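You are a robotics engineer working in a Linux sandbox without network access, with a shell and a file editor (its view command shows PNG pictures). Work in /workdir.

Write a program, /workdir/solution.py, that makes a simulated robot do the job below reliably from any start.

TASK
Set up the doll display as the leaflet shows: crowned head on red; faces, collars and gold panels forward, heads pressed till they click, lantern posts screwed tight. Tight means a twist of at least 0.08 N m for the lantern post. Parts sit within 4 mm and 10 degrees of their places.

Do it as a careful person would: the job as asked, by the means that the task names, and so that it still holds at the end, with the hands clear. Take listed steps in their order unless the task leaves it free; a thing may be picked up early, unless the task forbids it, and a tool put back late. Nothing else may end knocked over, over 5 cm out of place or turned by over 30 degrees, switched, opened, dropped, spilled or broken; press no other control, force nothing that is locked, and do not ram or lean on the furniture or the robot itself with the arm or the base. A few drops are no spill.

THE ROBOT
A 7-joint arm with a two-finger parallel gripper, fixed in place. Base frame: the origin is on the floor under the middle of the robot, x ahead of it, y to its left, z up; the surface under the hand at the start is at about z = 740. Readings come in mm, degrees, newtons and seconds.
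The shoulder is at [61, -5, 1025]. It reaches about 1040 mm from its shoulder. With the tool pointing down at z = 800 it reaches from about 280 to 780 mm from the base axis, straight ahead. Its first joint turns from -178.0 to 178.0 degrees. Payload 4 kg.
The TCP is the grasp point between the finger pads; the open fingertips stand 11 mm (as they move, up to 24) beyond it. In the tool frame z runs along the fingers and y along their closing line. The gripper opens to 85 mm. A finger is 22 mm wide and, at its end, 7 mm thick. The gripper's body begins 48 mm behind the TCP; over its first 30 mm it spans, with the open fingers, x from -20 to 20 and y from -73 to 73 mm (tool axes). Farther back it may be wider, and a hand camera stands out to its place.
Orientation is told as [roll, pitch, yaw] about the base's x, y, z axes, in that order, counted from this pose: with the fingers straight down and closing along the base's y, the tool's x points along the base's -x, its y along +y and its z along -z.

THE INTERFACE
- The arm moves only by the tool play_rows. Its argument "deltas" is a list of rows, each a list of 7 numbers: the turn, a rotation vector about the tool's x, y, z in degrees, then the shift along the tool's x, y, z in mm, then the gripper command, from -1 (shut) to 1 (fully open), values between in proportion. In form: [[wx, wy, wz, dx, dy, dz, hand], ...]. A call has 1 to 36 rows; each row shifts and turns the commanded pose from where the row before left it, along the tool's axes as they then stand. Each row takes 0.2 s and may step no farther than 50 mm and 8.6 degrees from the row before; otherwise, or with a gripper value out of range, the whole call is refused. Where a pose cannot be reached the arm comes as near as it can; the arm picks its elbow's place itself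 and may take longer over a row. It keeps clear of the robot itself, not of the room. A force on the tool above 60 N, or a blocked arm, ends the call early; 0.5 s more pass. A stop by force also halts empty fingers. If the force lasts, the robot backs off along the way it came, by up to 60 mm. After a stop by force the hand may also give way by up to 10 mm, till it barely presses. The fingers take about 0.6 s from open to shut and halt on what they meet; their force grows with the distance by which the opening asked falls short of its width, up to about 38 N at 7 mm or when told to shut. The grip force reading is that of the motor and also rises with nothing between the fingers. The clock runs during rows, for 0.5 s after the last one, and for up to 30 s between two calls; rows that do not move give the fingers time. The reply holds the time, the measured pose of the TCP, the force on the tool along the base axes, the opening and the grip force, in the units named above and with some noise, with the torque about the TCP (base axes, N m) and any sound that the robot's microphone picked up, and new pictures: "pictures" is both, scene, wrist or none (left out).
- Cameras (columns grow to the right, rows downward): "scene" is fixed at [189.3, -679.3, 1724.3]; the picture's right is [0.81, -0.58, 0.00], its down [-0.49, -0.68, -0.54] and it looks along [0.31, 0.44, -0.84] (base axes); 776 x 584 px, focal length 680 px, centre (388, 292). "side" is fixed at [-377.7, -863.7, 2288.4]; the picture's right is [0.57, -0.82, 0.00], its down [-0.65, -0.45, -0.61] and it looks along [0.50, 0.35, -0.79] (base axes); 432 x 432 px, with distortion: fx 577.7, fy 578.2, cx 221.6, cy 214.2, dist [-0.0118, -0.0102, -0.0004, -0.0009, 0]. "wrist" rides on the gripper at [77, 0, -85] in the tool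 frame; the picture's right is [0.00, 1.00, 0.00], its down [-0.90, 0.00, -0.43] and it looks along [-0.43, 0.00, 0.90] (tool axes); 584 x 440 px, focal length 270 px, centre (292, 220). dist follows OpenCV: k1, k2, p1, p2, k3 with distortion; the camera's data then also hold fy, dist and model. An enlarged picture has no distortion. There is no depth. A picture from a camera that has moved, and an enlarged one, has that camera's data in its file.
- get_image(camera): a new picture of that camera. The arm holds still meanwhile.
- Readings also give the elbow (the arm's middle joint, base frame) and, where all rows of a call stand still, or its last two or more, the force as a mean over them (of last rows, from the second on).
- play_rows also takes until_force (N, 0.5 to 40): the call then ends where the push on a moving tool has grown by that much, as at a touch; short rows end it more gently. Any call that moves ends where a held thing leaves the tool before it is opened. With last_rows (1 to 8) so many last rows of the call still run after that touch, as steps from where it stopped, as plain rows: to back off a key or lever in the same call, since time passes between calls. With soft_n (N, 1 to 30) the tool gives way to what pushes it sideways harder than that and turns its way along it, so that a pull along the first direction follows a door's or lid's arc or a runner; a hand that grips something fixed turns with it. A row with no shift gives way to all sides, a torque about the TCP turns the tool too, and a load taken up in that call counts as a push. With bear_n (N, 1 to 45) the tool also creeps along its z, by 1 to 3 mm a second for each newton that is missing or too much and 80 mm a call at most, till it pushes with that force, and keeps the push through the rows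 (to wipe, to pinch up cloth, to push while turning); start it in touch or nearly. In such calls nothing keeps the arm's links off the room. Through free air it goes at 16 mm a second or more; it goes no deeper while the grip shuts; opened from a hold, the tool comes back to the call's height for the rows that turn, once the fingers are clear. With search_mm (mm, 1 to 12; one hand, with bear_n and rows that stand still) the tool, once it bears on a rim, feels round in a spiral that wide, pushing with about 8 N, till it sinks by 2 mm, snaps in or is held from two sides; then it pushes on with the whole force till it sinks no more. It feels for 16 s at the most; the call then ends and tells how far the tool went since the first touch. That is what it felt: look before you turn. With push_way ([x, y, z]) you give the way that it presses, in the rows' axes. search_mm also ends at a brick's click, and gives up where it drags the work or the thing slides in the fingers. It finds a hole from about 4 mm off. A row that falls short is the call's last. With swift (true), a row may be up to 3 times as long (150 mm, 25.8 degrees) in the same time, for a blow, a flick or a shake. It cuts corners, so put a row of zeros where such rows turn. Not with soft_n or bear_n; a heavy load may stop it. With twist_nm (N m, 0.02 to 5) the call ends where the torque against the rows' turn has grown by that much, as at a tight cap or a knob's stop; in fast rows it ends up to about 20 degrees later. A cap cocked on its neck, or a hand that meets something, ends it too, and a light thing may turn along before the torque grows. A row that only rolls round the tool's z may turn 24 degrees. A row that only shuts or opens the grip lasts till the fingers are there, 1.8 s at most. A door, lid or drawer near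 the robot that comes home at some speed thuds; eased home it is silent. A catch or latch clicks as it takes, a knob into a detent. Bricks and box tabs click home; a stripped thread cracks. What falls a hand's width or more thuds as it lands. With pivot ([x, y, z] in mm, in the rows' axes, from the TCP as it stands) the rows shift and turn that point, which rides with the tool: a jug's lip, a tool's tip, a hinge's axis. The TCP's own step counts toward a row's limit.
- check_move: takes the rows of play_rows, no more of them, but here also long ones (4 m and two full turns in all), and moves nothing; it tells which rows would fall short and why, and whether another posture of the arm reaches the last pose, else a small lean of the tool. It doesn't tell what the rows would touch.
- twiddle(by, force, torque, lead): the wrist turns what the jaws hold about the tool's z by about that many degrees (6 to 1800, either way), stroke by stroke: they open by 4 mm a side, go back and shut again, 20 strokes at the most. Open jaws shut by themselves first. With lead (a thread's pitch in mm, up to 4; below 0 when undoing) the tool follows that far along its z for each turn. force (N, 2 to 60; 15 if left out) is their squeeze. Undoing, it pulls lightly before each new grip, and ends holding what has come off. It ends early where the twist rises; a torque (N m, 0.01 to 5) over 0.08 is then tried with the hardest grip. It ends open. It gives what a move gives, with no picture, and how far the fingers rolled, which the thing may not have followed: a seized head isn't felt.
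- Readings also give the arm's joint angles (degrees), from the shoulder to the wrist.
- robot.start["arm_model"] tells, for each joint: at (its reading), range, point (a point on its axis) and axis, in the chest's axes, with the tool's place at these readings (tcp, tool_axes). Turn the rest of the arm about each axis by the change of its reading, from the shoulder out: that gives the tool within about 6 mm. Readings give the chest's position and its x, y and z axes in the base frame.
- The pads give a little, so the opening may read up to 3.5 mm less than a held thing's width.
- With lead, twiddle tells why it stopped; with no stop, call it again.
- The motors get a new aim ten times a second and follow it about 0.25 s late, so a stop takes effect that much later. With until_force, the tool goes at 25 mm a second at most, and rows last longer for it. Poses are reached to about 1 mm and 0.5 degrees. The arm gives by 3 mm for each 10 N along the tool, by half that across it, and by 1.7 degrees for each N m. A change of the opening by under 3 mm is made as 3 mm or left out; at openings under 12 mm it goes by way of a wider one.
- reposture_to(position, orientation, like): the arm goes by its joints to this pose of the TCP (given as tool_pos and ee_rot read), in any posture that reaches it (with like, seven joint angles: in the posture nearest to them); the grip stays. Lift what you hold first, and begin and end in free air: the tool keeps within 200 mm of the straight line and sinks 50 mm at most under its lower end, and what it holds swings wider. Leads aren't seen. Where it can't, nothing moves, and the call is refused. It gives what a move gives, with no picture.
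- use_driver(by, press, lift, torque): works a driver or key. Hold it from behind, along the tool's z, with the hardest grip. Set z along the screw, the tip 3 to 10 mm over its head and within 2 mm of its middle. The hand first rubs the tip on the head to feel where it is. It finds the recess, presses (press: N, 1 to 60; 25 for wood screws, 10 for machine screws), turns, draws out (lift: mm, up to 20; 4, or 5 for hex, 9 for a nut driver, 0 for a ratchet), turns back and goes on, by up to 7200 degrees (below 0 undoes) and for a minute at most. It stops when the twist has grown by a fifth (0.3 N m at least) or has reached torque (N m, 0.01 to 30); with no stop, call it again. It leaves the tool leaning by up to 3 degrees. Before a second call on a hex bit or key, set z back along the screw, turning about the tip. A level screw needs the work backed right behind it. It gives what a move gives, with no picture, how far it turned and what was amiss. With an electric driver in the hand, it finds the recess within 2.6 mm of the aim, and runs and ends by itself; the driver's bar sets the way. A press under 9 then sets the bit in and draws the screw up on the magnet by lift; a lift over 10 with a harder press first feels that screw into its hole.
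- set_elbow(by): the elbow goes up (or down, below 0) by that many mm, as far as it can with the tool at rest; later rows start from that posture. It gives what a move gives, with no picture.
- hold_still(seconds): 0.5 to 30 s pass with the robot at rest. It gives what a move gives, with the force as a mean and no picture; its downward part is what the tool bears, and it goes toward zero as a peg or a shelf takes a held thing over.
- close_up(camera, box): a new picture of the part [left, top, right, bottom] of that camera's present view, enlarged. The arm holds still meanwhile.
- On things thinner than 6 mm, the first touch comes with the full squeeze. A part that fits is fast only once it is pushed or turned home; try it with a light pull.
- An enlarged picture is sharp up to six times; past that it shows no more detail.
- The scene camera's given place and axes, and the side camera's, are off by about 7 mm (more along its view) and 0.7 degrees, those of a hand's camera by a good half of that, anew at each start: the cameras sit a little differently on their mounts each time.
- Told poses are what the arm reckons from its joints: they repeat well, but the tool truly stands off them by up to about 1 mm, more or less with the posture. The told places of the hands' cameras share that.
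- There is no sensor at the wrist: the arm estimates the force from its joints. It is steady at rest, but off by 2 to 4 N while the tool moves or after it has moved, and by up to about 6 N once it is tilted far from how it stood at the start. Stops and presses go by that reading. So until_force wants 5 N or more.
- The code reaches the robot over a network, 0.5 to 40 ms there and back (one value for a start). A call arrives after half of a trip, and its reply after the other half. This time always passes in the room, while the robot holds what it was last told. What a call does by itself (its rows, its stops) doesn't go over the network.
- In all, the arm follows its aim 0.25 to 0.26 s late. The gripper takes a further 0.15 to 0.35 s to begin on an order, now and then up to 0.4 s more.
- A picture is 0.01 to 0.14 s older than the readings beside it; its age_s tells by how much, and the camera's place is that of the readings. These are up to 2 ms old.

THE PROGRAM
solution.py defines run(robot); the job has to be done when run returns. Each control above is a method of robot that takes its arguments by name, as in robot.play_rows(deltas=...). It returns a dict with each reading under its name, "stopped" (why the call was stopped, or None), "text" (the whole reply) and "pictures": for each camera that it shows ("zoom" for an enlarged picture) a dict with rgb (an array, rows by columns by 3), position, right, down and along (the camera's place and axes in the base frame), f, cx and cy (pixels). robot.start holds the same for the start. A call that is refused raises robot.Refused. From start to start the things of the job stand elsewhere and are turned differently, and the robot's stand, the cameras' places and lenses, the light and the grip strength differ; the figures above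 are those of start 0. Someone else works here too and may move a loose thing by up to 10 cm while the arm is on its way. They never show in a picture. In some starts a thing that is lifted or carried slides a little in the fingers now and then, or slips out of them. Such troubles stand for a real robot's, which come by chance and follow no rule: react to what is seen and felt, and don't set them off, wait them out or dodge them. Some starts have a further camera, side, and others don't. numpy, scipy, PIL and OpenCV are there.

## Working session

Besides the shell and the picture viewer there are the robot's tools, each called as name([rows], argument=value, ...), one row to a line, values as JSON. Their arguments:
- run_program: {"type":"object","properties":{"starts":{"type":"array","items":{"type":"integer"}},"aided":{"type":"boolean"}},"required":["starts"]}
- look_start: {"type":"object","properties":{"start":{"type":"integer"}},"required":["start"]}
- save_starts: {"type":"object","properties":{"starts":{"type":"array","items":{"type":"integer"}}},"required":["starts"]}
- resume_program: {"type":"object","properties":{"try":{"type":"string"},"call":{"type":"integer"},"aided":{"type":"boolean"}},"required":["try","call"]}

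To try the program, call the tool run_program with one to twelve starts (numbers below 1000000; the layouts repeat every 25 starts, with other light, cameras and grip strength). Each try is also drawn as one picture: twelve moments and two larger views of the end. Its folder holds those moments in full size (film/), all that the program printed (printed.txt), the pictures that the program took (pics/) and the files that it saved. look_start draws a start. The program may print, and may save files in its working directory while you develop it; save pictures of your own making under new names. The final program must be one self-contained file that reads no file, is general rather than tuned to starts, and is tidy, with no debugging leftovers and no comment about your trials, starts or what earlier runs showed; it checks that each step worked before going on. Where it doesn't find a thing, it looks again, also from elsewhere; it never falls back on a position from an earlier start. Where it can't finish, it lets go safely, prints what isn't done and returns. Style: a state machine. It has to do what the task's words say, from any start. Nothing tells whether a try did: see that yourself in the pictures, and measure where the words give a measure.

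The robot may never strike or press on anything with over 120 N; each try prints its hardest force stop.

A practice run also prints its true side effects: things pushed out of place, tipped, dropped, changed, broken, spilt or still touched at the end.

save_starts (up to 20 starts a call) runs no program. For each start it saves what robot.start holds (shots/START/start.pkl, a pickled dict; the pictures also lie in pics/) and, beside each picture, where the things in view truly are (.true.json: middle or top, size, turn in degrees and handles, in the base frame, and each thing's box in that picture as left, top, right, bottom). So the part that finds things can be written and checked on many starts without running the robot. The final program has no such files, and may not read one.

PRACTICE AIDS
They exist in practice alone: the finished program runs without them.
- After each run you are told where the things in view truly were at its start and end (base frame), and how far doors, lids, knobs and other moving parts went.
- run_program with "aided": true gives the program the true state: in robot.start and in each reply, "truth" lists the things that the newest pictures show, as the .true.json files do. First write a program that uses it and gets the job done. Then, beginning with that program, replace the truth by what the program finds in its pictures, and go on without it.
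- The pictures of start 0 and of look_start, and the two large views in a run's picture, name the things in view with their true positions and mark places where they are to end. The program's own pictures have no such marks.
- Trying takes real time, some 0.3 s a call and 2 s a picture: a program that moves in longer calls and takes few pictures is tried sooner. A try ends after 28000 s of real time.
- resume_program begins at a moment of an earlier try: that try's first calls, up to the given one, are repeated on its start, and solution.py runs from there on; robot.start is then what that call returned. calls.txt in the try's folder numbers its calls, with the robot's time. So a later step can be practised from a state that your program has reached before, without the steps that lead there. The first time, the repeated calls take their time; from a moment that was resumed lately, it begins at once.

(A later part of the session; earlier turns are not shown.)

View /tmp/s.png

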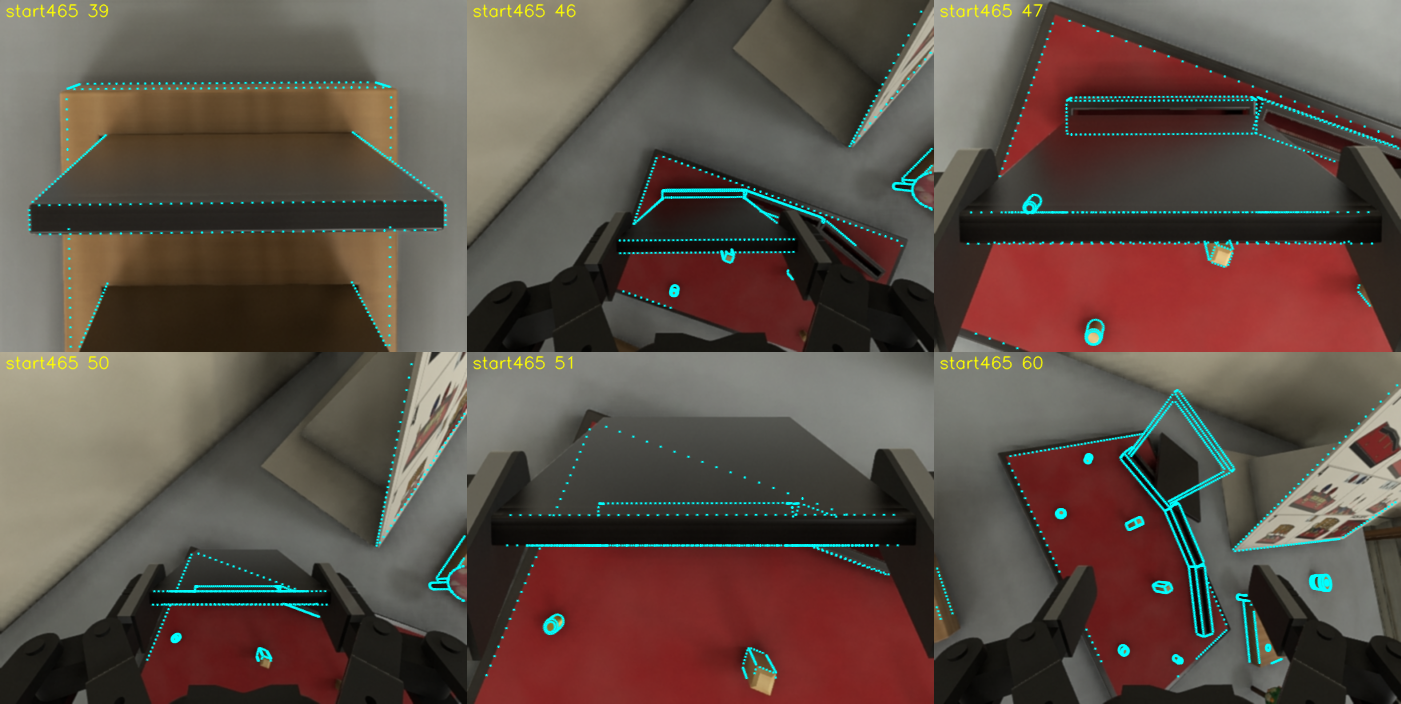

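```bash
cd /workdir; sed -n 1,330p src/d_vision.py
```

```text
# ---------------------------------------------------------------------------- seeing
# A colour is told against the table's: log brightness, log red over green, log green over blue.

COLOUR_AXES = np.array([[1 / 3, 1, 0], [1 / 3, -1, 1], [1 / 3, 0, -1]], np.float32)
COLOURS = {                                    # mean and spread
    "table": ((-0.05, 0.0, 0.01), (0.2, 0.035, 0.04)),
    "white": ((0.25, 0.06, 0.11), (0.22, 0.045, 0.055)),
    "black": ((-1.3, 0.03, 0.04), (0.42, 0.1, 0.08)),
    "wood": ((-0.1, 0.24, 0.36), (0.3, 0.09, 0.09)),
    "gold": ((-0.2, 0.22, 0.6), (0.45, 0.1, 0.22)),
    "gilt": ((-0.25, 0.2, 0.8), (0.3, 0.07, 0.13)),
    "felt": ((-0.74, 0.98, 0.0), (0.25, 0.17, 0.06)),
    "rush": ((-0.32, -0.03, 0.45), (0.22, 0.04, 0.08)),
    "red": ((-0.8, 1.1, 0.12), (0.45, 0.45, 0.15)),
    "blue": ((-0.7, -0.28, -0.45), (0.4, 0.17, 0.2)),
    "green": ((-0.7, -0.42, 0.5), (0.32, 0.2, 0.14)),
    "pink": ((0.0, 0.46, -0.05), (0.27, 0.13, 0.06)),
    "bark": ((-1.0, 0.22, 0.15), (0.35, 0.1, 0.1)),
}
MATERIALS = list(COLOURS)
FAIR = 0.3                                     # the least quality of a fit that confirms a thing
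GOOD = 0.42                                    # the least with which a thing is newly found
SURE = 0.62                                    # the least with which no other pose needs to be tried
CELL = 4.0
RANDOM = np.random.default_rng(0)


def likeness(colours, material):
    """From 0 to 1, how well colours (three planes) go with a material."""
    distance = sum(((plane - mean) / spread) ** 2 for plane, mean, spread in zip(colours, *COLOURS[material]))
    return 1 / (1 + (distance / 6) ** 2)


class View:
    """A picture of the hand camera, with the pose of the tool and the opening of the fingers."""

    def __init__(self, picture, tool, gap, mount):
        self.rgb = cv2.GaussianBlur(picture["rgb"].astype(np.float32), (0, 0), 0.7)
        self.focal, self.centre = picture["f"], np.array([picture["cx"], picture["cy"]]) - 0.5
        self.tool, self.grains = tool, {}
        self.set_mount(mount)
        boxes = hand_boxes(gap)[:4]
        boxes[0, 0, 1], boxes[2, 0, 2], boxes[3, 1, 2] = gap / 2 - 1.4, -50, -48
        self.fingers = [Box(high - low, "black", shift(*(low + high)[:2] / 2 * [1, side], low[2]))
                        for low, high in boxes for side in (-1, 1)]
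        self.inside = np.pad(np.ones(np.subtract(self.rgb.shape[:2], 6), bool), 3).ravel()
        self.open = self.inside & ~self.covered([apply(tool @ box.pose, box.corners) for box in self.fingers])

    def set_mount(self, mount):
        self.pose = self.tool @ mount
        self.local, self.eye = inverse(self.pose), self.pose[:3, 3]

    def project(self, points, local=None):
        seen = apply(self.local if local is None else local, points)
        return self.centre + self.focal * seen[..., :2] / np.maximum(seen[..., 2:], 1)

    def scale(self, point):
        """Pixels for each mm at a point."""
        return self.focal / np.linalg.norm(point - self.eye)

    def covered(self, clouds):
        """The pixels within the hulls of these clouds of points."""
        mask = np.zeros(self.rgb.shape[:2], np.uint8)
        for cloud in clouds:
            cv2.fillConvexPoly(mask, cv2.convexHull(self.project(cloud).clip(-9000, 9000).astype(np.int32)), 1)
        return mask.ravel() > 0

    def cells(self, points, poses=np.eye(4)):
        """The pixels, counted row by row, of points at one pose or at many; on the border if they are outside."""
        frames = (self.local @ poses)[..., :3, :].astype(np.float32)
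        seen = frames.reshape(-1, 4) @ np.c_[points, np.ones(len(points))].T.astype(np.float32)
        x, y, z = np.moveaxis(seen.reshape(frames.shape[:-1] + (len(points),)), -2, 0)
        scale, (rows, columns) = np.float32(self.focal) / np.maximum(z, 1), self.rgb.shape[:2]
        u, v = (self.centre + 0.5).astype(np.float32)
        return (y * scale + v).clip(0, rows - 1).astype(np.int32) * columns + (x * scale + u).clip(0, columns - 1).astype(np.int32)

    def shows(self, points, things):
        """Which points are in the picture and hidden neither by the fingers nor by these things."""
        shown = self.inside[self.cells(points)]
        for solids, pose in [(self.fingers, self.tool)] + [(thing.kind.shape.solids, thing.pose) for thing in things]:
            local = inverse(pose)
            shown[shown] = ~hidden(solids, apply(local, points[shown]), apply(local, self.eye))
        return shown

    def table_tone(self, things=()):
        """The colour of the table in this picture, if enough of it shows."""
        x, y = np.mgrid[-900:900:7.0, -900:900:7.0].reshape(2, -1)
        near = (np.hypot(x, y) > 250) & (np.hypot(x, y) < 900)
        cells = self.cells(np.c_[x + SHOULDER[0], y, 0 * x + TABLE_Z][near])
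        bare = self.open & ~self.covered([apply(thing.pose, thing.kind.shape.hull) for thing in things])
        tones = self.rgb.reshape(-1, 3)[cells[bare[cells]]]
        grey = (np.ptp(np.log(tones + 8), axis=1) < 0.35) & (tones.mean(axis=1) > 50)
        return np.median(tones[grey], axis=0) if grey.sum() > max(40, 0.15 * len(tones)) else None

    def set_tone(self, tone):
        """Given the table's colour, rates each pixel, in per cent, as each material."""
        self.tone = tone
        self.colours = np.log((self.rgb / tone.astype(np.float32) + 0.06) / 1.06) @ COLOUR_AXES
        planes = self.colours.reshape(-1, 3).T.copy()
        self.ratings = np.array([100 * likeness(planes, material) for material in MATERIALS]).astype(np.int8)
        self.ratings[1:] -= self.ratings[0] // 2

    def grain(self, blur):
        """For each pixel, the direction across the edges near it (as a doubled angle) and how clear it is."""
        blur = 2.0 ** round(np.log2(np.clip(blur, 1, 16)))
        if blur not in self.grains:
            levels = cv2.GaussianBlur(self.colours * np.float32([1, 0.7, 0.7]), (0, 0), 0.5 * blur)
            dy, dx = (blur * np.gradient(levels, axis=k) for k in (0, 1))
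            xx, yy, xy = (cv2.GaussianBlur(np.einsum("ijk,ijk->ij", a, b), (0, 0), 0.7 * blur).ravel()
                          for a, b in ((dx, dx), (dy, dy), (dx, dy)))
            self.grains[blur] = self.inside * (xx - yy + 2j * xy) / (xx + yy + 0.06 ** 2)
        return self.grains[blur]

    def normals(self, points, tangents):
        along = unit(self.project(points + 0.1 * tangents) - self.project(points))
        return np.c_[-along[:, 1], along[:, 0]]

    def find_edges(self, points, tangents, reach):
        """Looks across the edges of a model for those of the picture, up to so many pixels away.
        Gives which were found, their pixels and their normals."""
        pixels, normals = self.project(points), self.normals(points, tangents)
        offsets = np.arange(-np.ceil(reach) - 1.5, np.ceil(reach) + 1.6, 0.5)
        profiles = 0
        for side in (-1.5, 0, 1.5):
            grid = (pixels + side * normals[:, ::-1] * [1, -1])[:, None] + offsets[:, None] * normals[:, None]
            profiles += cv2.remap(self.rgb, *np.moveaxis(grid, -1, 0).astype(np.float32), cv2.INTER_CUBIC) / 3
        slopes = np.linalg.norm(profiles[:, 2:] - profiles[:, :-2], axis=-1)
        left, middle, right, offsets = slopes[:, :-2], slopes[:, 1:-1], slopes[:, 2:], offsets[2:-2]
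        merit = (middle >= left) * (middle > right) * (middle > 4) * middle * np.exp(-(offsets / reach) ** 2)
        best = np.arange(len(points)), merit.argmax(axis=1)
        curvature = np.minimum(left - 2 * middle + right, -1e-6)[best]
        offset = offsets[best[1]] + 0.25 * (left - right)[best] / curvature
        return (merit[best] > 0) & (abs(offset) < reach), pixels + offset[:, None] * normals, normals


class Patches:
    """Spots of known colour on a thing and on what it holds, in its frame."""

    def __init__(self, thing, riders, count, view=None, others=()):
        """There are about so many of them. Given a view, only those that show in it are kept."""
        spacing = 2.0 ** np.clip(np.round(np.log2(2.2 * thing.kind.shape.radius / np.sqrt(count))), 0, 4)
        rows, materials = [], []
        for member, place in [(thing, np.eye(4))] + [(rider, rider.place) for rider in riders]:
            points, normals, areas, names = member.kind.shape.surface(spacing)
            rows.append(np.c_[apply(place, points), normals @ place[:3, :3].T, areas])
            materials += list(names)
        rows, keep = np.vstack(rows), np.array(materials) != "any"
        keep &= RANDOM.random(len(rows)) < count / len(rows)
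        if view is not None:
            points = apply(thing.pose, rows[:, :3])
            facing = np.sum(rows[:, 3:6] @ thing.pose[:3, :3].T * unit(view.eye - points), axis=1)
            keep &= facing > 0.2
            total = rows[keep, 6] @ facing[keep]
            keep[keep] = view.shows(points[keep], [thing, *riders, *others])
            self.share = rows[keep, 6] @ facing[keep] / (total + 1e-6)
        self.points, self.normals, self.areas = (rows[keep, k].astype(np.float32) for k in (np.s_[:3], np.s_[3:6], 6))
        self.materials = np.array([MATERIALS.index(name) for name in np.array(materials)[keep]], int)
        self.sighted, self.plain = view is not None, thing.kind.plain

    def agreement(self, poses, view):
        """For each pose, the sum of how well the colours agree, and the sum of the weights."""
        eyes = np.einsum("nji,nj->ni", poses[:, :3, :3], view.eye - poses[:, :3, 3]).astype(np.float32)
        facing = (eyes @ self.normals.T - np.sum(self.points * self.normals, axis=1)) / np.linalg.norm(eyes, axis=1)[:, None]
        cells = view.cells(self.points, poses)
        weights = np.maximum(facing - 0.15, 0) * (view.inside if self.sighted else view.open)[cells]
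        return np.array([weights * view.ratings[self.materials, cells] @ self.areas / 100 / self.plain, weights @ self.areas])


class Sight:
    """What a view should show of a thing near its present pose."""

    def __init__(self, thing, view, things):
        others = [other for other in things if other is not thing and may_hide(other, thing, view.eye)]
        riders = riders_of(thing, things) if thing.kind is RACK else []
        self.view, self.patches = view, Patches(thing, riders, 1500, view, others)
        lines = []
        for member in [thing] + riders:
            points, tangents = member.kind.shape.edges(apply(inverse(member.pose), view.eye))
            shown = view.shows(apply(member.pose, points), [other for other in [thing] + others if other is not member])
            place = inverse(thing.pose) @ member.pose
            lines.append((apply(place, points[shown]), tangents[shown] @ place[:3, :3].T))
        self.points, self.tangents = (np.vstack(column) for column in zip(*lines))
        self.scale, self.turned = view.scale(thing.centre), self.tangents @ thing.pose[:3, :3].T
        self.across = (view.normals(apply(thing.pose, self.points), self.turned) @ [1, -1j]) ** 2
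        self.extent = len(np.unique(view.project(apply(thing.pose, self.points)) // (2.5 * self.scale), axis=0))
        self.weight = self.patches.agreement(thing.pose[None], view)[1] + 1e-6

    def merit(self, poses, blur):
        """For each pose, how well the colours and how well the edges (blurred by so many mm) agree.
        A pose in which less of the thing shows gains nothing by that."""
        agreed, weight = self.patches.agreement(poses, self.view)
        step = len(self.points) // 250 + 1
        edges = np.real(self.view.grain(blur * self.scale)[self.view.cells(self.points[::step], poses)] * self.across[::step])
        return np.array([(agreed + 0.4 * (self.weight - weight)) / self.weight, edges.mean(axis=1)])

    def match(self, pose, reach):
        """The model's points that have an edge in the picture, with its pixels and normals."""
        found, pixels, normals = self.view.find_edges(apply(pose, self.points), self.turned, reach)
        return self.points[found], pixels[found], normals[found]

    def snugness(self, pose):
        """How much of the model's edges lies right on edges of the picture."""
        points, pixels, normals = self.match(pose, max(2.0, 0.4 * self.scale))
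        misses = np.sum((pixels - self.view.project(apply(pose, points))) * normals, axis=1) / max(0.5, 0.12 * self.scale)
        return np.sum(1 / (1 + misses ** 2)) / len(self.points) * np.sqrt(self.extent)


def riders_of(thing, things):
    return [other for other in things if other.holder is thing]


def may_hide(other, thing, eye):
    a, b = other.centre - eye, thing.centre - eye
    widths = [np.degrees(np.arcsin(min(1, t.kind.shape.radius / np.linalg.norm(ray)))) for t, ray in ((other, a), (thing, b))]
    return angle_between(a, b) < sum(widths) or max(widths) == 90


def by_sight(thing, views):
    """The views, with those first that show a thing whole and large."""
    def worth(view):
        return np.mean(view.open[view.cells(thing.kind.shape.hull, thing.pose)]) ** 2 * view.scale(thing.centre)

    return sorted(views, key=worth, reverse=True)


def sights(thing, views, things, most):
    seen = [Sight(thing, view, things) for view in by_sight(thing, views)[:most + 1]]
    seen = [sight for sight in seen if sight.patches.share > (0.02 if thing.kind is PLINTH else 0.15) and len(sight.points) > 12]
    return sorted(seen, key=lambda sight: -sight.patches.share * sight.scale)[:most]


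def fit(thing, views, things, spread, frame=None, most=3):
    """Moves a thing to where its model agrees best with the views, and tells how well, from 0 to 1.
    spread tells how far off it may be along and about the axes of the frame."""
    frame = free_frame(thing) if frame is None else frame
    spread, rest = np.array(spread) + 1e-4, inverse(frame) @ thing.pose
    radius = thing.kind.shape.radius

    def at(steps):
        return frame @ motion(steps) @ rest

    step, scatter, extents = np.zeros(6), np.diag(spread ** 2), []
    for stage in range(3):
        seen = sights(thing, views, things, most)
        if not seen:
            return 0.0
        extents.append(np.mean([sight.extent for sight in seen]))
        weights = np.array([sight.patches.share for sight in seen])
        weights /= weights.sum()
        blur = max(0.3, 0.4 * max(*spread[:3], np.radians(max(spread[3:])) * radius / 2) / 4 ** stage)
        for _ in range(5 * (stage < 2)):
            steps = step + RANDOM.normal(size=(90, 6)) @ np.linalg.cholesky(scatter).T
            merit = sum(w * sight.merit(at(steps), blur).sum(axis=0) for w, sight in zip(weights, seen))
            best = steps[np.argsort(0.01 * np.sum((steps / spread) ** 2, axis=1) - merit)[:12]]
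            step, scatter = best.mean(axis=0), 0.3 * scatter + 0.9 * np.cov(best.T)
        thing.pose = at(step)
    for reach in (1.0, 0.7, 0.5, 0.4):
        information, pull = np.diag(spread ** -2), -step / spread ** 2
        poses = at(step + np.vstack([np.zeros(6), 0.01 * np.eye(6)]))
        for sight in seen:
            span = reach * max(3.5, 1.5 * sight.scale)
            points, pixels, normals = sight.match(poses[0], span)
            misses = np.array([np.sum((pixels - sight.view.project(apply(pose, points))) * normals, axis=1) for pose in poses])
            slopes = (misses[0] - misses[1:]) / 0.01
            trust = 1 / (1 + (3 * misses[0] / span) ** 2) ** 2 / span ** 2
            information += slopes * trust @ slopes.T
            pull += slopes * trust @ misses[0]
        step = step + np.linalg.solve(information, pull)
    thing.pose = at(step)
    merit = sum(w * sight.merit(thing.pose[None], 0.4)[:, 0] for w, sight in zip(weights, seen))
    return np.sqrt(np.prod(np.maximum(merit, 0)) * min(1, extents[-1] / extents[0]))


def best_fit(thing, views, things, spreads, frame=None):
    """Fits a thing with each of these spreads, and keeps the first result unless a later one is clearly better."""
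    start, quality, pose = thing.pose, 0.0, thing.pose
    for spread in spreads:
        thing.pose = start
        trial = fit(thing, views, things, spread, frame)
        if trial > 1.08 * quality:
            quality, pose = trial, thing.pose
    thing.pose = pose
    return quality


def fit_held(part, view, things, grip):
    """Fits a part that is in the fingers, where it may have slid or swung, or been drawn into the palm."""
    def frame():
        return shift(*apply(part.pose, (0, 0, grip.height)) - view.tool[:3, 3]) @ view.tool

    start, pivot, results = part.pose, frame(), [(0.0, 0.0, part.pose)]
    slides = ((0, 0), (0, 12), (0, -12), (5, 0), (10, 0), (5, 25), (5, -25), (16, 0))
    guesses = [raised(pivot @ turn("y", swung), -sunk) for sunk, swung in slides] + [pivot @ shift(0, 0, -30)]
    for moved, guess in enumerate(guesses):
        part.pose = guess @ inverse(pivot) @ start
        if moved:
            fit(part, [view], things, (3, 0.7, 3, 2, 7, 2), frame())
        quality = fit(part, [view], things, (1.5, 0.7, 1.5, 2, 3, 2), frame())
        for sight in sights(part, [view], things, 1):
            results.append((sight.snugness(part.pose) * quality * (1 if moved else 1.25), quality, part.pose))
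    _, quality, part.pose = max(results, key=lambda result: result[0])
    return quality


def spin(thing, views, things, step=5):
    """Turns a thing about its own axis to where its colours agree best."""
    poses = np.array([thing.pose @ turn("z", angle) for angle in range(0, 360, step)])
    patches = Patches(thing, riders_of(thing, things), 6000)
    agreed, weight = sum(patches.agreement(poses, view) for view in views)
    thing.pose = poses[np.argmax(agreed / (weight + 1e-6))]


def read_face(head, view, things):
    """Turns a head about its own axis, by a little, to where its eyes and hairline agree best with a view."""
    angles, heights = np.reshape(np.meshgrid(np.arange(-90, 91), (16.2, 16.5, 16.8, 19)), (2, -1))
    points = apply(head.pose, around(np.sqrt(14.7 ** 2 - (heights - 15.8) ** 2), angles, heights))
    facing = np.sum(unit(points - apply(head.pose, (0, 0, 15.8))) * unit(view.eye - points), axis=1)
    weights = np.maximum(facing - 0.3, 0) * view.shows(points, [thing for thing in things if thing is not head])
    levels = view.rgb.mean(axis=2).ravel()[view.cells(points)]
    if weights.any():
        dark, light = np.percentile(levels[weights > 0], (5, 95))
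        turns = np.array(sorted(np.arange(-15, 15.1, 0.5), key=abs))
        aside = np.abs(angles - turns[:, None])
        skin = np.minimum(62 - aside, np.where(heights < 18, np.abs(aside - 24) - 9, np.inf)).clip(-1, 1)
        if light > 2 * dark:
            head.pose = head.pose @ turn("z", turns[np.argmax(skin @ (weights * (levels - (dark + light) / 2)))])
```

```bash
cd /workdir; sed -n 330,610p src/d_vision.py; cat dev/t_held.py
```

```text
def read_blossoms(panel, views, things):
    """Turns a panel end for end, if the views show its blossoms on what is taken for its lower half."""
    petals = np.vstack([circle(3, shift(x, -3.2, z) @ turn("x", 90))[0] for x, z in BLOSSOMS])
    others, votes = [thing for thing in things if thing is not panel], []
    for view in views:
        for sign, pose in ((1, panel.pose), (-1, upended(panel))):
            points = apply(pose, petals)
            shown = view.shows(points, others) & (unit(points - view.eye) @ pose[:3, 1] > 0.2)
            yellow = view.colours[..., 2].ravel()[view.cells(points[shown])] > 0.45
            votes += list(np.where(yellow, -sign, sign))
    if sum(votes) < -0.3 * max(len(votes), len(petals)):
        panel.pose = upended(panel)


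def pinpoint(part, views, things):
    """Fits a part that rests near its present pose, but may be turned anyhow about its own axis."""
    end_on = part.kind in HEADS and all(angle_between(view.eye - part.centre, part.pose[:3, 2]) < 45 for view in views)
    for _ in range(2 if part.kind in BODIES + HEADS else 0):
        if not end_on:
            spin(part, views, things)
        fit(part, views, things, leeway(part, 1.5, 5))
    quality = fit(part, views, things, leeway(part, 1, 3))
    if part.kind is PANEL:
        read_blossoms(part, views, things)
    return quality


def is_crowned(head, view, things):
    """Whether a head wears the crown; None if its top does not show."""
    patches, gold = Patches(Thing(CROWNED_HEAD, head.pose), [], 6000, view, things), MATERIALS.index("gold")
    ratings = view.ratings[gold, view.cells(patches.points[patches.materials == gold], head.pose)]
    return ratings.mean() > 33 if len(ratings) > 15 else None


def is_gone(thing, view, things):
    """Whether a view shows that a thing is no longer in its place."""
    return any(sight.patches.share > 0.4 and sight.scale > 0.55 and sight.merit(thing.pose[None], 2.0).sum() < 0.35
               for sight in sights(thing, [view], things, 1))


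def free_frame(thing):
    """An upright frame at the point about which a thing turns; its x runs along the axis of one that lies."""
    pivot = apply(thing.pose, (0, 0, thing.kind.grips[-1].height)) if thing.kind.grips else thing.centre
    return shift(*pivot) @ turn("z", heading(thing.pose[:3, 2 if 30 < lean(thing.pose) < 150 else 0]))


def leeway(thing, shift_by, turn_by):
    """The spread for fitting a thing that rests on something."""
    if thing.askew:
        return (shift_by,) * 3 + (turn_by,) * 3
    if 30 < lean(thing.pose) < 150:
        rolls = thing.kind.period == 360 and thing.kind is not PANEL
        return shift_by, shift_by, 0.5, 2 * turn_by * rolls, 1.0 + 0.5 * turn_by * rolls, turn_by
    return shift_by, shift_by, 0, 0, 0, turn_by * (thing.kind.period > 0)


def ground(points, things):
    """The height of the flat top that lies under each point."""
    heights = np.full(np.shape(points)[:-1], TABLE_Z)
    for thing in things:
        if thing.kind in (PLINTH, BLOCK):
            above = (np.abs(apply(inverse(thing.pose), points)[..., :2]) < thing.kind.shape.bounds[1, :2]).all(axis=-1)
            heights = np.where(above, thing.pose[2, 3] + (20 if thing.kind is BLOCK else 0), heights)
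    return heights


def recognise(thing, views, things, rests, reach):
    """Fits a thing that is near its present place and turned anyhow: in one of these ways of resting, or askew if there is none.
    Tells the fit's quality, and how much of the thing's colours it accounts for."""
    kind, middle, thing.askew = thing.kind, apply(thing.pose, thing.kind.patch), not rests
    rough, fine = (Patches(thing, riders_of(thing, things), count) for count in (300, 2000))
    best_views = by_sight(thing, views)[:3]
    frames, freedom = np.array(rests or [np.eye(4)]) @ shift(*kind.patch), np.array([1, 1, 0, 0, 0, 1]) | thing.askew
    middle[2] = middle[2] if thing.askew else ground(middle, [other for other in things if other is not thing])
    frames[:, :3, 3] = middle + frames[:, :3, 3] * UP * (1 - freedom[2])
    stages = [(1, 360)] + [(0.5, 35), (0.3, 25), (0.1, 10), (0.03, 360), (0.03, 360)] * thing.askew + [(0.25, 16), (0.12, 8)]

    def agreement(patches, poses):
        agreed, weight = sum(patches.agreement(poses, view) for view in best_views)
        return agreed / (weight + 0.1 * weight.max() + 1e-6)

    for stage, (share, angle) in enumerate(stages):
        steps = RANDOM.normal(size=(3000 if angle > 20 else 1500, 6)) * np.repeat((share * reach, angle), 3) * freedom
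        steps[:150] *= stage == 0
        frames = nudged(np.resize(frames, (len(steps), 4, 4)), steps)
        merit = agreement(rough, frames @ shift(*-kind.patch))
        frames, merit = (column[np.argsort(-merit)[:150]] for column in (frames, merit))
    tried, results = [], [(0.0, 0.0, thing.pose)]
    for pose in frames[merit > max(0.25, 0.85 * merit[0])] @ shift(*-kind.patch):
        if len(tried) < 4 and all(mismatch(kind, pose, other)[1] > 40 for other in tried):
            thing.pose = pose
            tried.append(pose)
            quality = fit(thing, views, things, leeway(thing, 2 + kind.shape.radius / 16, 10))
            results.append((quality, max(agreement(fine, thing.pose[None])[0], 0), thing.pose))
    quality, share, thing.pose = max(results, key=lambda result: result[0] * result[1])
    if kind in REVERSIBLE and lean(thing.pose) > 95:
        thing.pose = upended(thing)
    return quality, share


def floor_plan(height):
    """A grid of points over all that the arm reaches."""
    x, y = np.mgrid[-200:1100:CELL, -1000:1000:CELL]
    return np.stack([x, y, 0 * x + TABLE_Z + height], axis=-1)


def table_outline(views):
    """The corners of the table's top, as far as the views show it; the things on it may part it into several bare pieces."""
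    grid, sums = floor_plan(0), 0
    for view in views:
        cells = view.cells(grid.reshape(-1, 3)).reshape(grid.shape[:2])
        sums += view.open[cells] * (view.ratings[0, cells] - 50.0)
    labels, _ = ndimage.label(ndimage.binary_opening(sums > 25, iterations=4))
    large = np.bincount(labels[labels > 0], minlength=1) > (120 / CELL) ** 2
    return cv2.convexHull(grid[large[labels], :2].astype(np.float32))


def table_top(table):
    """Which points of the floor plan lie within the table's outline."""
    grid = floor_plan(0)
    return cv2.fillConvexPoly(np.zeros(grid.shape[:2]), ((table[:, 0] - grid[0, 0, :2]) / CELL)[:, ::-1].astype(np.int32), 1) > 0


def inset(table, point):
    """How far a point lies within the table's outline."""
    return cv2.pointPolygonTest(table, (float(point[0]), float(point[1])), True)


def explained(view, things):
    """For each pixel, from 0 to 1, how surely it shows the table or one of these things."""
    clouds = [apply(thing.pose, thing.kind.shape.hull) for thing in things if thing.kind is not PLINTH]
    known = view.ratings[0] / 100
    for pose in [thing.pose for thing in things if thing.kind is PLINTH]:
        felt = view.covered([apply(pose, rectangle(302, 162, np.eye(4))[0])])
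        known = np.where(felt, view.ratings[MATERIALS.index("felt")] / 70, known + view.covered([apply(pose, PLINTH.shape.hull)]))
        clouds += [apply(pose, solid.surface(8.0)[0][:, :3]) for solid in PLINTH.shape.solids[1:]]
    return np.clip(known + view.covered(clouds), 0, 1)


def spots(kind, views, things, table):
    """Places where a patch of a kind's colour stands apart and is none of the known things, the best first."""
    grid = floor_plan(0)
    grid[..., 2] = ground(grid, things) + apply(kind.rests[0], kind.patch)[2] + 5
    sums = np.zeros((3, grid.size // 3))
    for view in views:
        cells = view.cells(grid.reshape(-1, 3))
        shown = view.open[cells]
        cells = cells[shown]
        known = explained(view, things)[cells]
        patch = np.maximum(view.ratings[MATERIALS.index(kind.colour), cells] / 100, 0) * (1 - known)
        sums[:, shown] += [patch, known, np.ones(len(known))]
    patch, known = (sums[:2] / np.maximum(sums[2], 1)).reshape(2, *grid.shape[:2])
    patch, known = patch * table_top(table), np.maximum(known, ~table_top(table))
    span = int(min(kind.shape.radius + 20, 130) / CELL)
    response = ndimage.gaussian_filter(patch, kind.patch_radius / CELL / 2) * (0.05 + ndimage.uniform_filter(known, 2 * span) ** 2)
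    peaks = (response == ndimage.maximum_filter(response, span)) & (response > 0.01)
    return grid[peaks][np.argsort(-response[peaks])]


def against_known(view, things, table):
    """A copy of a view in which each pixel is rated by how much better a material explains it than what is known to be there.
    It also holds how far away that is."""
    top = floor_plan(0)[table_top(table)]
    clouds = [(top, np.zeros(len(top)), CELL * view.scale(view.eye * [1, 1, 0] + TABLE_Z * UP))]
    for thing in things:
        points, _, _, names = thing.kind.shape.surface(2.0)
        materials = [MATERIALS.index(name) if name != "any" else len(MATERIALS) for name in names]
        clouds.append((apply(thing.pose, points), materials, 2 * min(view.scale(thing.centre), 8)))
    nearest = np.full(len(view.open), 100 * 5000 + len(MATERIALS) + 1, np.float32)
    for points, materials, spacing in clouds:
        layer = np.full_like(nearest, np.inf)
        np.minimum.at(layer, view.cells(points), 100 * np.linalg.norm(points - view.eye, axis=1).round() + materials)
        size = 1 + 2 * int(np.ceil(spacing / 2))
        layer = cv2.erode(np.where(view.inside, layer, np.inf).reshape(view.rgb.shape[:2]), np.ones((size, size)))
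        nearest = np.minimum(nearest, layer.ravel())
    other = copy.copy(view)
    other.depths, materials = np.divmod(nearest.astype(int), 100)
    expected = np.vstack([view.ratings, [[50], [100]] * view.open])[materials, np.arange(len(materials))]
    other.ratings = np.maximum(view.ratings - np.maximum(expected, 0), -50).astype(np.int8)
    return other


def odd_spots(kind, views, table):
    """Places at any height where views, rated against what is known, agree in showing a kind's colours; the best first."""
    grid = np.array([floor_plan(height) for height in np.arange(2, 90, CELL)])
    top, sums = np.broadcast_to(table_top(table), grid.shape[:-1]), 0
    materials = [MATERIALS.index(name) for name in set(kind.shape.surface(4.0)[3]) - {"any"}]
    for view in views:
        cells = view.cells(grid[top])
        shown = view.open[cells] & (np.linalg.norm(grid[top] - view.eye, axis=1) < view.depths[cells])
        sums += np.array([shown * view.ratings[materials].max(axis=0)[cells] / 100, shown])
    response = np.zeros(top.shape)
    response[top] = np.maximum(sums[0], 0) / (sums[1] + 1)
    response = ndimage.gaussian_filter(response, min(kind.patch_radius / 2, 7) / CELL, mode="constant")
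    peaks = (response == ndimage.maximum_filter(response, int(2 * kind.shape.radius / CELL))) & (response > 0.05)
    return grid[peaks][np.argsort(-response[peaks])]


def overlap(thing, things):
    """The share of a thing's surface that lies within other things."""
    points = apply(thing.pose, thing.kind.shape.surface(4.0)[0][::3])
    points = (points + thing.centre) / 2
    return np.mean(np.any([solid.contains(apply(inverse(other.pose), points))
                           for other in things for solid in other.kind.shape.solids] + [points[:, 2] < TABLE_Z], axis=0))


def discover(lost, views, things, table, usual=True, least=GOOD):
    """Looks for those of the things whose places are unknown, and places the ones that it finds.
    Unless they are sought as they usually lie, parts may lie anyhow."""
    options, known = [], present(things)
    odd_views = [against_known(view, known, table) for view in views if not usual and lost[0].kind.grips]
    for kind, thing in {thing.kind: thing for thing in lost}.items():
        count = sum(other.kind is kind for other in lost)
        places = list(spots(kind, views, known, table)[:count + 4])
        odd = list(odd_spots(kind, odd_views, table)[:count + 2]) if odd_views else []
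        places += [spot for spot in odd if all(np.linalg.norm((spot - place)[:2]) > 12 for place in places)]
        trials = [(spot, rests, odds) for spot in places for rests, odds in zip(kind.rest_groups, (1,) if usual else (1, 0.95))]
        for spot, rests, odds in trials + [(spot, (), 0.9) for spot in odd]:
            thing.place = shift(*spot - kind.patch)
            quality, share = recognise(thing, odd_views or views, present(things), rests, 5 + kind.patch_radius / 3)
            options.append((odds * quality, share if odd_views else 1, Thing(kind, thing.place, askew=thing.askew)))
            thing.place = None
    for quality, _, found in sorted(options, key=lambda option: -option[0] * option[1]):
        thing = next((thing for thing in lost if thing.kind is found.kind and not thing.known), None)
        if thing and quality > least and overlap(found, present(things)) < 0.2:
            thing.place, thing.askew = found.place, found.askew


def present(things):
    return [thing for thing in things if thing.known]


def calibrate(plinth, views, least):
    """The camera's true mount on the hand and the plinth's pose, from at least so many views of the plinth."""
    matches = []
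    for view in views:
        seen = Thing(PLINTH, plinth.pose)
        if fit(seen, [view], [], (5, 5, 5, 0.4, 0.4, 1)) > FAIR:
            sight = Sight(seen, view, [])
            if sight.patches.share > 0.35:
                matches.append((view, *sight.match(seen.pose, 1.5)))
    if len(matches) < least:
        raise Trouble("the plinth did not show well enough to calibrate the camera")

    def model(x):
        return CAMERA @ motion(x[:6]), nudged(plinth.pose, [*x[6:8], 0, 0, 0, x[8]])

    def misses(x):
        mount, pose = model(x)
        rows = [np.sum((pixels - view.project(points, inverse(view.tool @ mount) @ pose)) * normals, axis=1)
                for view, points, pixels, normals in matches]
        return np.concatenate(rows + [x / [1, 1, 1, 0.1, 0.1, 0.1, 9, 9, 9]])

    x = least_squares(misses, np.zeros(9), loss="soft_l1").x
    return model(x)


class Camera:
    """The camera on the hand."""

    def __init__(self, arm):
        self.arm, self.mount, self.tone = arm, CAMERA, np.full(3, 128.0)

    def wide(self, things):
        view = View(self.arm.picture(), self.arm.pose, self.arm.gap, self.mount)
        tone = view.table_tone(things)
        self.tone = self.tone if tone is None else tone
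        view.set_tone(self.tone)
        return view

    def zoom(self, wide, thing, margin=8):
        """An enlarged view of a thing, from where the wide one was taken."""
        pixels, size = wide.project(apply(thing.pose, thing.kind.shape.hull)), np.array(wide.rgb.shape[1::-1])
        extent = size * np.clip(np.max((np.ptp(pixels, axis=0) + 2 * margin * wide.scale(thing.centre)) / size), 1 / 6, 1)
        corner = np.clip((pixels.min(axis=0) + pixels.max(axis=0) - extent) / 2, 0, size - extent)
        left, top, right, bottom = box = np.r_[corner, corner + extent].astype(int).tolist()
        view = View(self.arm.picture(box), self.arm.pose, self.arm.gap, self.mount)
        view.set_tone(wide.tone * view.rgb.mean() / wide.rgb[top:bottom, left:right].mean())
        return view
from show import *
import re
for run in sys.argv[1:]:
    out=[]
    for line in open('/workdir/runs/%s/log.txt'%run):
        m=re.search(r'fit_held (.*) q=([0-9.]*) view \[(\d+)\]',line)
        if not m: continue
        n=int(m[3]);v,T=load_view(run,n,False);p=[t for t in T if isinstance(t.holder,FakeArm)][0]
        before=p.place.copy();h=apply(inverse(p.place),(0,0,fingertip(v.gap)-10))[2]
        q=fit_held(p,v,present(T),Grip(h,v.gap,(10,)))
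        d=apply(p.place,(0,0,h))-apply(before,(0,0,h));a=difference(p.place,before)[4]
        if np.linalg.norm(d)>3 or abs(a)>5 or q<.5: out.append('%d %s q%.2f(%s) %s %.0f'%(n,m[1],q,m[2],d.round(0),a))
    print(run,out)
```

```bash
cd /workdir; for s in 450 457 471 474; do echo "#### $s"; grep -v "set_e\|play_\|best_fit\|== \|lost \[" runs/037_start$s/log.txt | cut -c1-130 | sed 's/screen panel//' | awk 'NR<=46'; done
```

```text
#### 450
   4     6     repos   F [4.8, 2.7, -0.7] Tz -0.5 gap 85.0 q3 -0.3 [-45   8   0  92  -1  25   1]  
  35    65   plan plinth w 5.8 gaps (27.8, 27.8) cost 0.2 tilt 0 0 cpu 0.0
  38    70   pinpoint  q=0.82 view [38] moved [ 0.   0.1 -0.   0.   0.   0.2]
  55   104   plan plinth w 5.8 gaps (27.8, 27.8) cost 0.1 tilt 0 0 cpu 0.0
  59   116   pinpoint  q=0.82 view [59] moved [-0.5 -0.   0.  -0.  -0.  -0.3]
  65   124   INJECT drop  [625.1  55.4 988. ] flip False
  67   129   !! Trouble('it slipped out of the fingers') 
  84   148   found  [676.2 339.1 757.4] lean 112 askew [78, 81, 84]
  84   148   pinpoint  q=0.7 view [78, 81, 84] moved [ 0.1 -0.2 -0.2 -0.3 -0.1  0. ]
  84   148   plan pluck Grip(height=np.float64(112.82812500000001), width=np.float64(81.79258501166608), depths=(np.float64(2.5),)
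 111   184   found  [ 645.4 -270.6  800.5] lean 90 askew [105, 108, 111]
 111   184   pinpoint  q=0.84 view [105, 108, 111] moved [ 0.1  0.   0.1 -0.  -0.1  0.1]
 111   184   plan plinth w 5.8 gaps (27.8, 27.8) cost 5.2 tilt 52 38 cpu 0.0
 115   195   fit  q=0.87 view [115] moved [ 0.1 -0.   0.4 -0.1  0.1  0.2]
 132   226   plan plinth w 5.8 gaps (27.8, 27.8) cost 0.1 tilt 0 0 cpu 0.0
 137   240   pinpoint  q=0.84 view [137] moved [-0.1 -0.5  0.   0.  -0.  -0.1]
 142   246   !! Trouble('it slipped out of the fingers') 
 229   350   found  [469.1 352.2 802.2] lean 0  [223, 226, 229]
 229   350   pinpoint  q=0.61 view [223, 226, 229] moved [-0.1 -0.  -0.  -0.   0.  -0.8]
 229   350   plan plinth w 5.8 gaps (27.8, 27.8) cost 0.2 tilt 0 0 cpu 0.0
 256   389   found  [460.1 378.6 802.3] lean 0  [250, 253, 256]
 256   389   pinpoint  q=0.58 view [250, 253, 256] moved [-0.1  0.1  0.   0.   0.  -0.8]
 256   389   plan plinth w 5.8 gaps (27.8, 27.8) cost 0.0 tilt 0 0 cpu 0.0
 259   397   pinpoint  q=0.0 view [259] moved [-0.2 -0.4  0.   0.  -0.   0.4]
 259   397   pinpoint  q=0.0 view [259] moved [-0.1 -0.   0.  -0.  -0.  -0.1]
 259   397   pinpoint  q=0.0 view [259] moved [-0.1 -0.   0.  -0.  -0.  -0.1]
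 284   426   found  [ 812.8 -268.8  795.5] lean 26 askew [278, 281, 284]
 284   426   pinpoint  q=0.45 view [278, 281, 284] moved [-0.1 -0.2  0.1 -0.3  0.  -0.3]
 284   426   plan pluck Grip(height=np.float64(110.88281250000009), width=np.float64(5.799999999999988), depths=(np.float64(9.0),)
 288   438   fit  q=0.0 view [288] moved [0. 0. 0. 0. 0. 0.]
 323   479   found  [503.8 381.4 795. ] lean 18 askew [317, 320, 323]
 323   479   pinpoint  q=0.53 view [317, 320, 323] moved [-1.3  0.   0.2  0.3  1.1  1.9]
 323   479   plan plinth w 5.8 gaps (27.8, 27.8) cost 1.8 tilt 10 15 cpu 0.0
 326   487   fit  q=0.0 view [326] moved [ 0.2  0.  -0.   0.  -0.1  0. ]
 393   571   found  [681.5 349.  753.4] lean 58 askew [387, 390, 393]
 393   571   pinpoint  q=0.72 view [387, 390, 393] moved [-0.  -0.1 -0.   0.1 -0.  -0. ]
 393   571   plan pluck Grip(height=np.float64(48.6328124999999), width=np.float64(5.799999999999982), depths=(np.float64(5.0),), 
 397   582   fit  q=0.0 view [397] moved [ 0. -0.  0.  0.  0.  0.]
 433   627   found  [512.  360.4 825.5] lean 167 askew [426, 429, 433]
 433   627   pinpoint  q=0.54 view [426, 429, 433] moved [ 2.2  0.5 -0.4 -0.1  1.8  1.9]
 433   627   plan pluck Grip(height=np.float64(9.726562500000195), width=np.float64(82.06971336347223), depths=(np.float64(9.0),),
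 436   636   fit  q=0.0 view [436] moved [-1.6 -0.2  0.3  0.1 -1.  -0.1]
 495   709   found  [534.9 215.3 827.3] lean 12 askew [491, 493, 495]
 504   723   plan plinth w 5.8 gaps (27.8, 27.8) cost 1.3 tilt 12 0 cpu 0.0
 507   730   fit  q=0.91 view [507] moved [-0.5  0.2 -0.  -0.1  0.1 -0.7]
 511   735   INJECT drop  [534.4 215.1 883.2] flip True
#### 457
   4     7     repos   F [1.3, -3.0, 0.8] Tz 0.25 gap 85.1 q3 0.5 [21  8  0 92  0 25  0]  
  35    68   plan plinth w 81.7 gaps (85.0, 85.0) cost 4.8 tilt 7 7 cpu 0.0
  38    72   pinpoint  q=0.75 view [38] moved [ 0.3  0.3 -0.  -0.   0.  -0.2]
  44    80   INJECT drop  [720.7 242.4 859.4] flip False
  46    84   !! Trouble('it slipped out of the fingers') 
  63   102   found  [756.3 152.4 778.1] lean 104 askew [57, 60, 63]
  63   102   pinpoint  q=0.79 view [57, 60, 63] moved [ 0.   0.   0.   0.  -0.1 -0. ]
  63   102   !! Trouble('there is no room to grasp it') 
  78   122   found  [756.2 152.4 777.2] lean 76 askew [72, 75, 78]
  78   122   pinpoint  q=0.8 view [72, 75, 78] moved [-0.   0.3  1.   0.3  0.6 -0.1]
  78   122   !! Trouble('there is no room to grasp it') 
  93   144   found  [756.1 151.5 776.7] lean 77 askew [87, 90, 93]
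  93   144   pinpoint  q=0.77 view [87, 90, 93] moved [ 0.4  0.4  2.   0.4  2.8 -0.8]
  93   144   !! Trouble('there is no room to grasp it') 
 108   164   found  [756.1 152.5 778.3] lean 76 askew [102, 105, 108]
 108   164   pinpoint  q=0.79 view [102, 105, 108] moved [-0.1 -0.   0.   0.  -0.1  0. ]
 108   164   !! Trouble('there is no room to grasp it') 
 123   185   found  [755.8 151.2 775.9] lean 104 askew [117, 120, 123]
 123   185   pinpoint  q=0.76 view [117, 120, 123] moved [ 0.7  1.1  3.1  1.2  4.  -1.4]
 123   185   !! Trouble('there is no room to grasp it') 
 138   206   found  [756.4 151.1 775.4] lean 105 askew [132, 135, 138]
 138   206   pinpoint  q=0.78 view [132, 135, 138] moved [-0.1  1.3  4.3  2.   2.  -0.5]
 138   206   !! Trouble('there is no room to grasp it') 
 153   225   found  [756.4 152.3 777.3] lean 76 askew [147, 150, 153]
 153   225   pinpoint  q=0.79 view [147, 150, 153] moved [-0.1  0.3  1.6  0.7  0.3 -0. ]
 153   225   !! Trouble('there is no room to grasp it') 
 168   246   found  [756.  152.5 778.3] lean 104 askew [162, 165, 168]
 168   246   pinpoint  q=0.79 view [162, 165, 168] moved [-0.   0.   0.  -0.   0.1  0. ]
 168   246   !! Trouble('there is no room to grasp it') 
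 183   269   found  [756.2 152.5 778. ] lean 104 askew [177, 180, 183]
 183   269   pinpoint  q=0.79 view [177, 180, 183] moved [-0.2 -0.   0.1  0.1 -0.   0.1]
 183   269   !! Trouble('there is no room to grasp it') 
 184   274 end real 349 cpu 86
#### 471
   4     4     repos   F [-1.6, 1.6, 0.8] Tz -0.23 gap 85.1 q3 56.7 [107 -32  57  88  50  93 133]  
   5     7     repos   F [-1.7, 0.5, 0.5] Tz -0.14 gap 85.1 q3 37.3 [ 72 -20  37  90  35  72  88]  
   6    10     repos   F [-3.1, 0.1, -0.2] Tz -0.16 gap 85.1 q3 19.2 [36 -6 19 90 17 48 44]  
   7    13     repos   F [-3.9, -0.3, 0.8] Tz -0.25 gap 85.1 q3 3.8 [ 3  8  4 92 -2 25  1]  
  38    72   plan plinth w 5.8 gaps (18.8, 27.8) cost 3.2 tilt 30 30 cpu 0.0
  42    80   pinpoint  q=0.89 view [42] moved [-0.1  0.5 -0.   0.  -0.  -0.5]
  42    80   plan plinth w 5.8 gaps (18.8, 27.8) cost 3.2 tilt 30 30 cpu 0.0
  45    82   pinpoint  q=0.91 view [45] moved [ 0.5 -0.5 -0.  -0.   0.   0.1]
  63   110   plan plinth w 5.8 gaps (18.8, 27.8) cost 1.2 tilt 15 15 cpu 0.0
  66   113   pinpoint  q=0.84 view [66] moved [ 0.3 -0.  -0.  -0.   0.   0.6]
  72   121   INJECT drop  [687.5 147.  915.7] flip False
  74   126   !! Trouble('it slipped out of the fingers') 
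  82   134   found  [759.8  60.3 786.9] lean 72 askew [78, 80, 82]
  91   144   found  [760.1  60.4 786.6] lean 108 askew [85, 88, 91]
  91   144   pinpoint  q=0.82 view [85, 88, 91] moved [-0.1  0.1  0.1  0.   0.   0. ]
  91   144   plan table w 81.7 gaps (85.0, 85.0) cost 13.1 tilt 3 15 cpu 0.3
  94   152   fit  q=0.81 view [94] moved [ 0.   0.2 -0.3  0.1 -0.1  0.1]
 104   169   fit_held  q=0.79 view [104] moved [-2.7  0.3  9.  -0.4 -6.6  0. ]
 108   174   plan table w 81.7 gaps (85.0, 85.0) cost 14.3 tilt 30 60 cpu 0.2
 112   178   pinpoint  q=0.84 view [112] moved [-0.1 -0.1 -0.   0.   0.  -0. ]
 120   190   fit_held  q=0.73 view [120] moved [ 0.2  0.4  0.3  0.  -0.   0.1]
 124   196   plan plinth w 5.8 gaps (27.8, 27.8) cost 1.0 tilt 15 15 cpu 0.0
 127   202   pinpoint  q=0.87 view [127] moved [ 0.2  0.  -0.  -0.   0.   0.1]
 145   230   plan plinth w 5.8 gaps (27.8, 27.8) cost 0.2 tilt 0 0 cpu 0.0
 149   234   pinpoint  q=0.88 view [149] moved [-0.  -0.6  0.   0.  -0.  -0. ]
 153   240   INJECT drop  [518.6 271.  860.9] flip True
 155   247   !! Trouble('it slipped out of the fingers') 
 172   265   found  [624.6 251.2 772.9] lean 90 askew [166, 169, 172]
 172   265   blossoms: upended
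 172   265   INJECT flip
 172   265   pinpoint  q=0.85 view [166, 169, 172] moved [ 0.  0. -0.  0.  0.  0.]
 172   265   plan table w 81.7 gaps (85.0, 85.0) cost 9.7 tilt 0 0 cpu 0.3
 175   270   fit  q=0.82 view [175] moved [ 0.1  0.1 -0.6  0.   0.2  0. ]
 182   283   fit_held  q=0.74 view [182] moved [ 0.3  0.2 -0.3 -0.4  0.  -0.1]
 187   289   plan table w 81.7 gaps (85.0, 85.0) cost 14.1 tilt 45 45 cpu 0.2
 191   294   pinpoint  q=0.87 view [191] moved [-0.   0.1  0.1 -0.  -0.2 -0. ]
 199   307   fit_held  q=0.88 view [199] moved [-3.3  0.4  2.6  0.  -2.6  0.1]
 203   313   plan plinth w 5.8 gaps (27.8, 27.8) cost 3.0 tilt 8 7 cpu 0.0
 207   324   pinpoint  q=0.91 view [207] moved [-0.1  0.1  0.  -0.  -0.  -0.1]
 226   357   blossoms: upended
 229   359   !! Trouble('it does not sit in its place') 
 229   359   plan pluck Grip(height=np.float64(5.835937500000124), width=np.float64(82.06971336347232), depths=(np.float64(5.0),),
 232   366   pinpoint  q=0.85 view [232] moved [ 0.2  0.6 -0.   0.  -0.   0.8]
 237   373   plan put_down Grip(height=np.float64(5.835937500000124), width=np.float64(82.06971336347232), depths=(np.float64(5.0)
 249   395   found  [ 485.4 -611.5  742.7] lean 90  [245, 247, 249]
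 258   405   found  [ 485.  -611.8  743.1] lean 90  [252, 255, 258]
#### 474
   4     6     repos   F [0.8, -0.9, 3.5] Tz 0.13 gap 85.2 q3 -1.0 [42  8 -1 92  0 25  0]  
  59   100   plan plinth w 5.8 gaps (27.8, 27.8) cost 0.7 tilt 0 0 cpu 0.0
  63   107   pinpoint  q=0.82 view [63] moved [-0.   0.1  0.  -0.   0.   0.2]
  81   138   plan plinth w 5.8 gaps (27.8, 27.8) cost 0.2 tilt 0 0 cpu 0.0
  84   141   pinpoint  q=0.78 view [84] moved [ 0.5 -0.5  0.   0.   0.  -0.4]
  90   154   INJECT drop  [702.3   1.7 985.7] flip False
  92   159   !! Trouble('it slipped out of the fingers') 
 100   169   found  [609.7  13.7 763.9] lean 90 askew [96, 98, 100]
 109   179   found  [609.6  13.5 764.9] lean 90 askew [103, 106, 109]
 109   179   pinpoint  q=0.84 view [103, 106, 109] moved [ 0. -0.  0.  0. -0. -0.]
 133   210   !! Trouble('there is no room to grasp it') 
 139   217   found  [609.8  14.  764.6] lean 90 askew [135, 137, 139]
 148   227   found  [610.3  13.8 764.7] lean 90 askew [142, 145, 148]
 148   227   pinpoint  q=0.83 view [142, 145, 148] moved [-0.   0.1  0.  -0.1  0.   0.1]
 172   256   !! Trouble('there is no room to grasp it') 
 178   265   found  [609.8  13.8 764.4] lean 90 askew [174, 176, 178]
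 188   277   found  [610.   13.9 765.2] lean 90 askew [181, 184, 188]
 188   277   pinpoint  q=0.84 view [181, 184, 188] moved [-0.   0.  -0.1  0.   0.  -0. ]
 212   308   !! Trouble('there is no room to grasp it') 
 218   316   found  [609.8  14.1 764.3] lean 90 askew [214, 216, 218]
 227   326   found  [609.8  13.9 764.3] lean 90 askew [221, 224, 227]
 227   326   pinpoint  q=0.83 view [221, 224, 227] moved [-0.  0. -0.  0.  0. -0.]
 252   358   !! Trouble('there is no room to grasp it') 
 258   366   found  [609.9  14.  764.1] lean 90 askew [254, 256, 258]
 267   375   found  [609.9  14.  764.6] lean 90 askew [261, 264, 267]
 267   375   pinpoint  q=0.84 view [261, 264, 267] moved [ 0. -0.  0. -0. -0. -0.]
 292   408   !! Trouble('there is no room to grasp it') 
 298   417   found  [609.8  14.  764.4] lean 90 askew [294, 296, 298]
 308   429   found  [609.8  13.7 764.8] lean 90 askew [301, 304, 308]
 308   429   pinpoint  q=0.84 view [301, 304, 308] moved [-0.   0.   0.1  0.  -0.   0. ]
 332   462   !! Trouble('there is no room to grasp it') 
 338   470   found  [610.   13.9 764.8] lean 90 askew [334, 336, 338]
 347   482   found  [609.6  13.8 764.9] lean 90 askew [341, 344, 347]
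 347   482   pinpoint  q=0.83 view [341, 344, 347] moved [ 0. -0. -0.  0.  0.  0.]
 372   516   !! Trouble('there is no room to grasp it') 
 378   525   found  [609.7  13.7 764.9] lean 90 askew [374, 376, 378]
 387   537   found  [609.9  13.8 764.4] lean 90 askew [381, 384, 387]
 387   537   pinpoint  q=0.85 view [381, 384, 387] moved [ 0.  0.  0.  0. -0.  0.]
 411   568   !! Trouble('there is no room to grasp it') 
 417   576   found  [609.9  14.2 764.4] lean 90 askew [413, 415, 417]
 427   588   found  [609.9  13.8 764.6] lean 90 askew [420, 423, 427]
 427   588   pinpoint  q=0.83 view [420, 423, 427] moved [-0.1  0.   0.   0.   0.   0. ]
 451   619   !! Trouble('there is no room to grasp it') 
 452   622 end real 706 cpu 105
```

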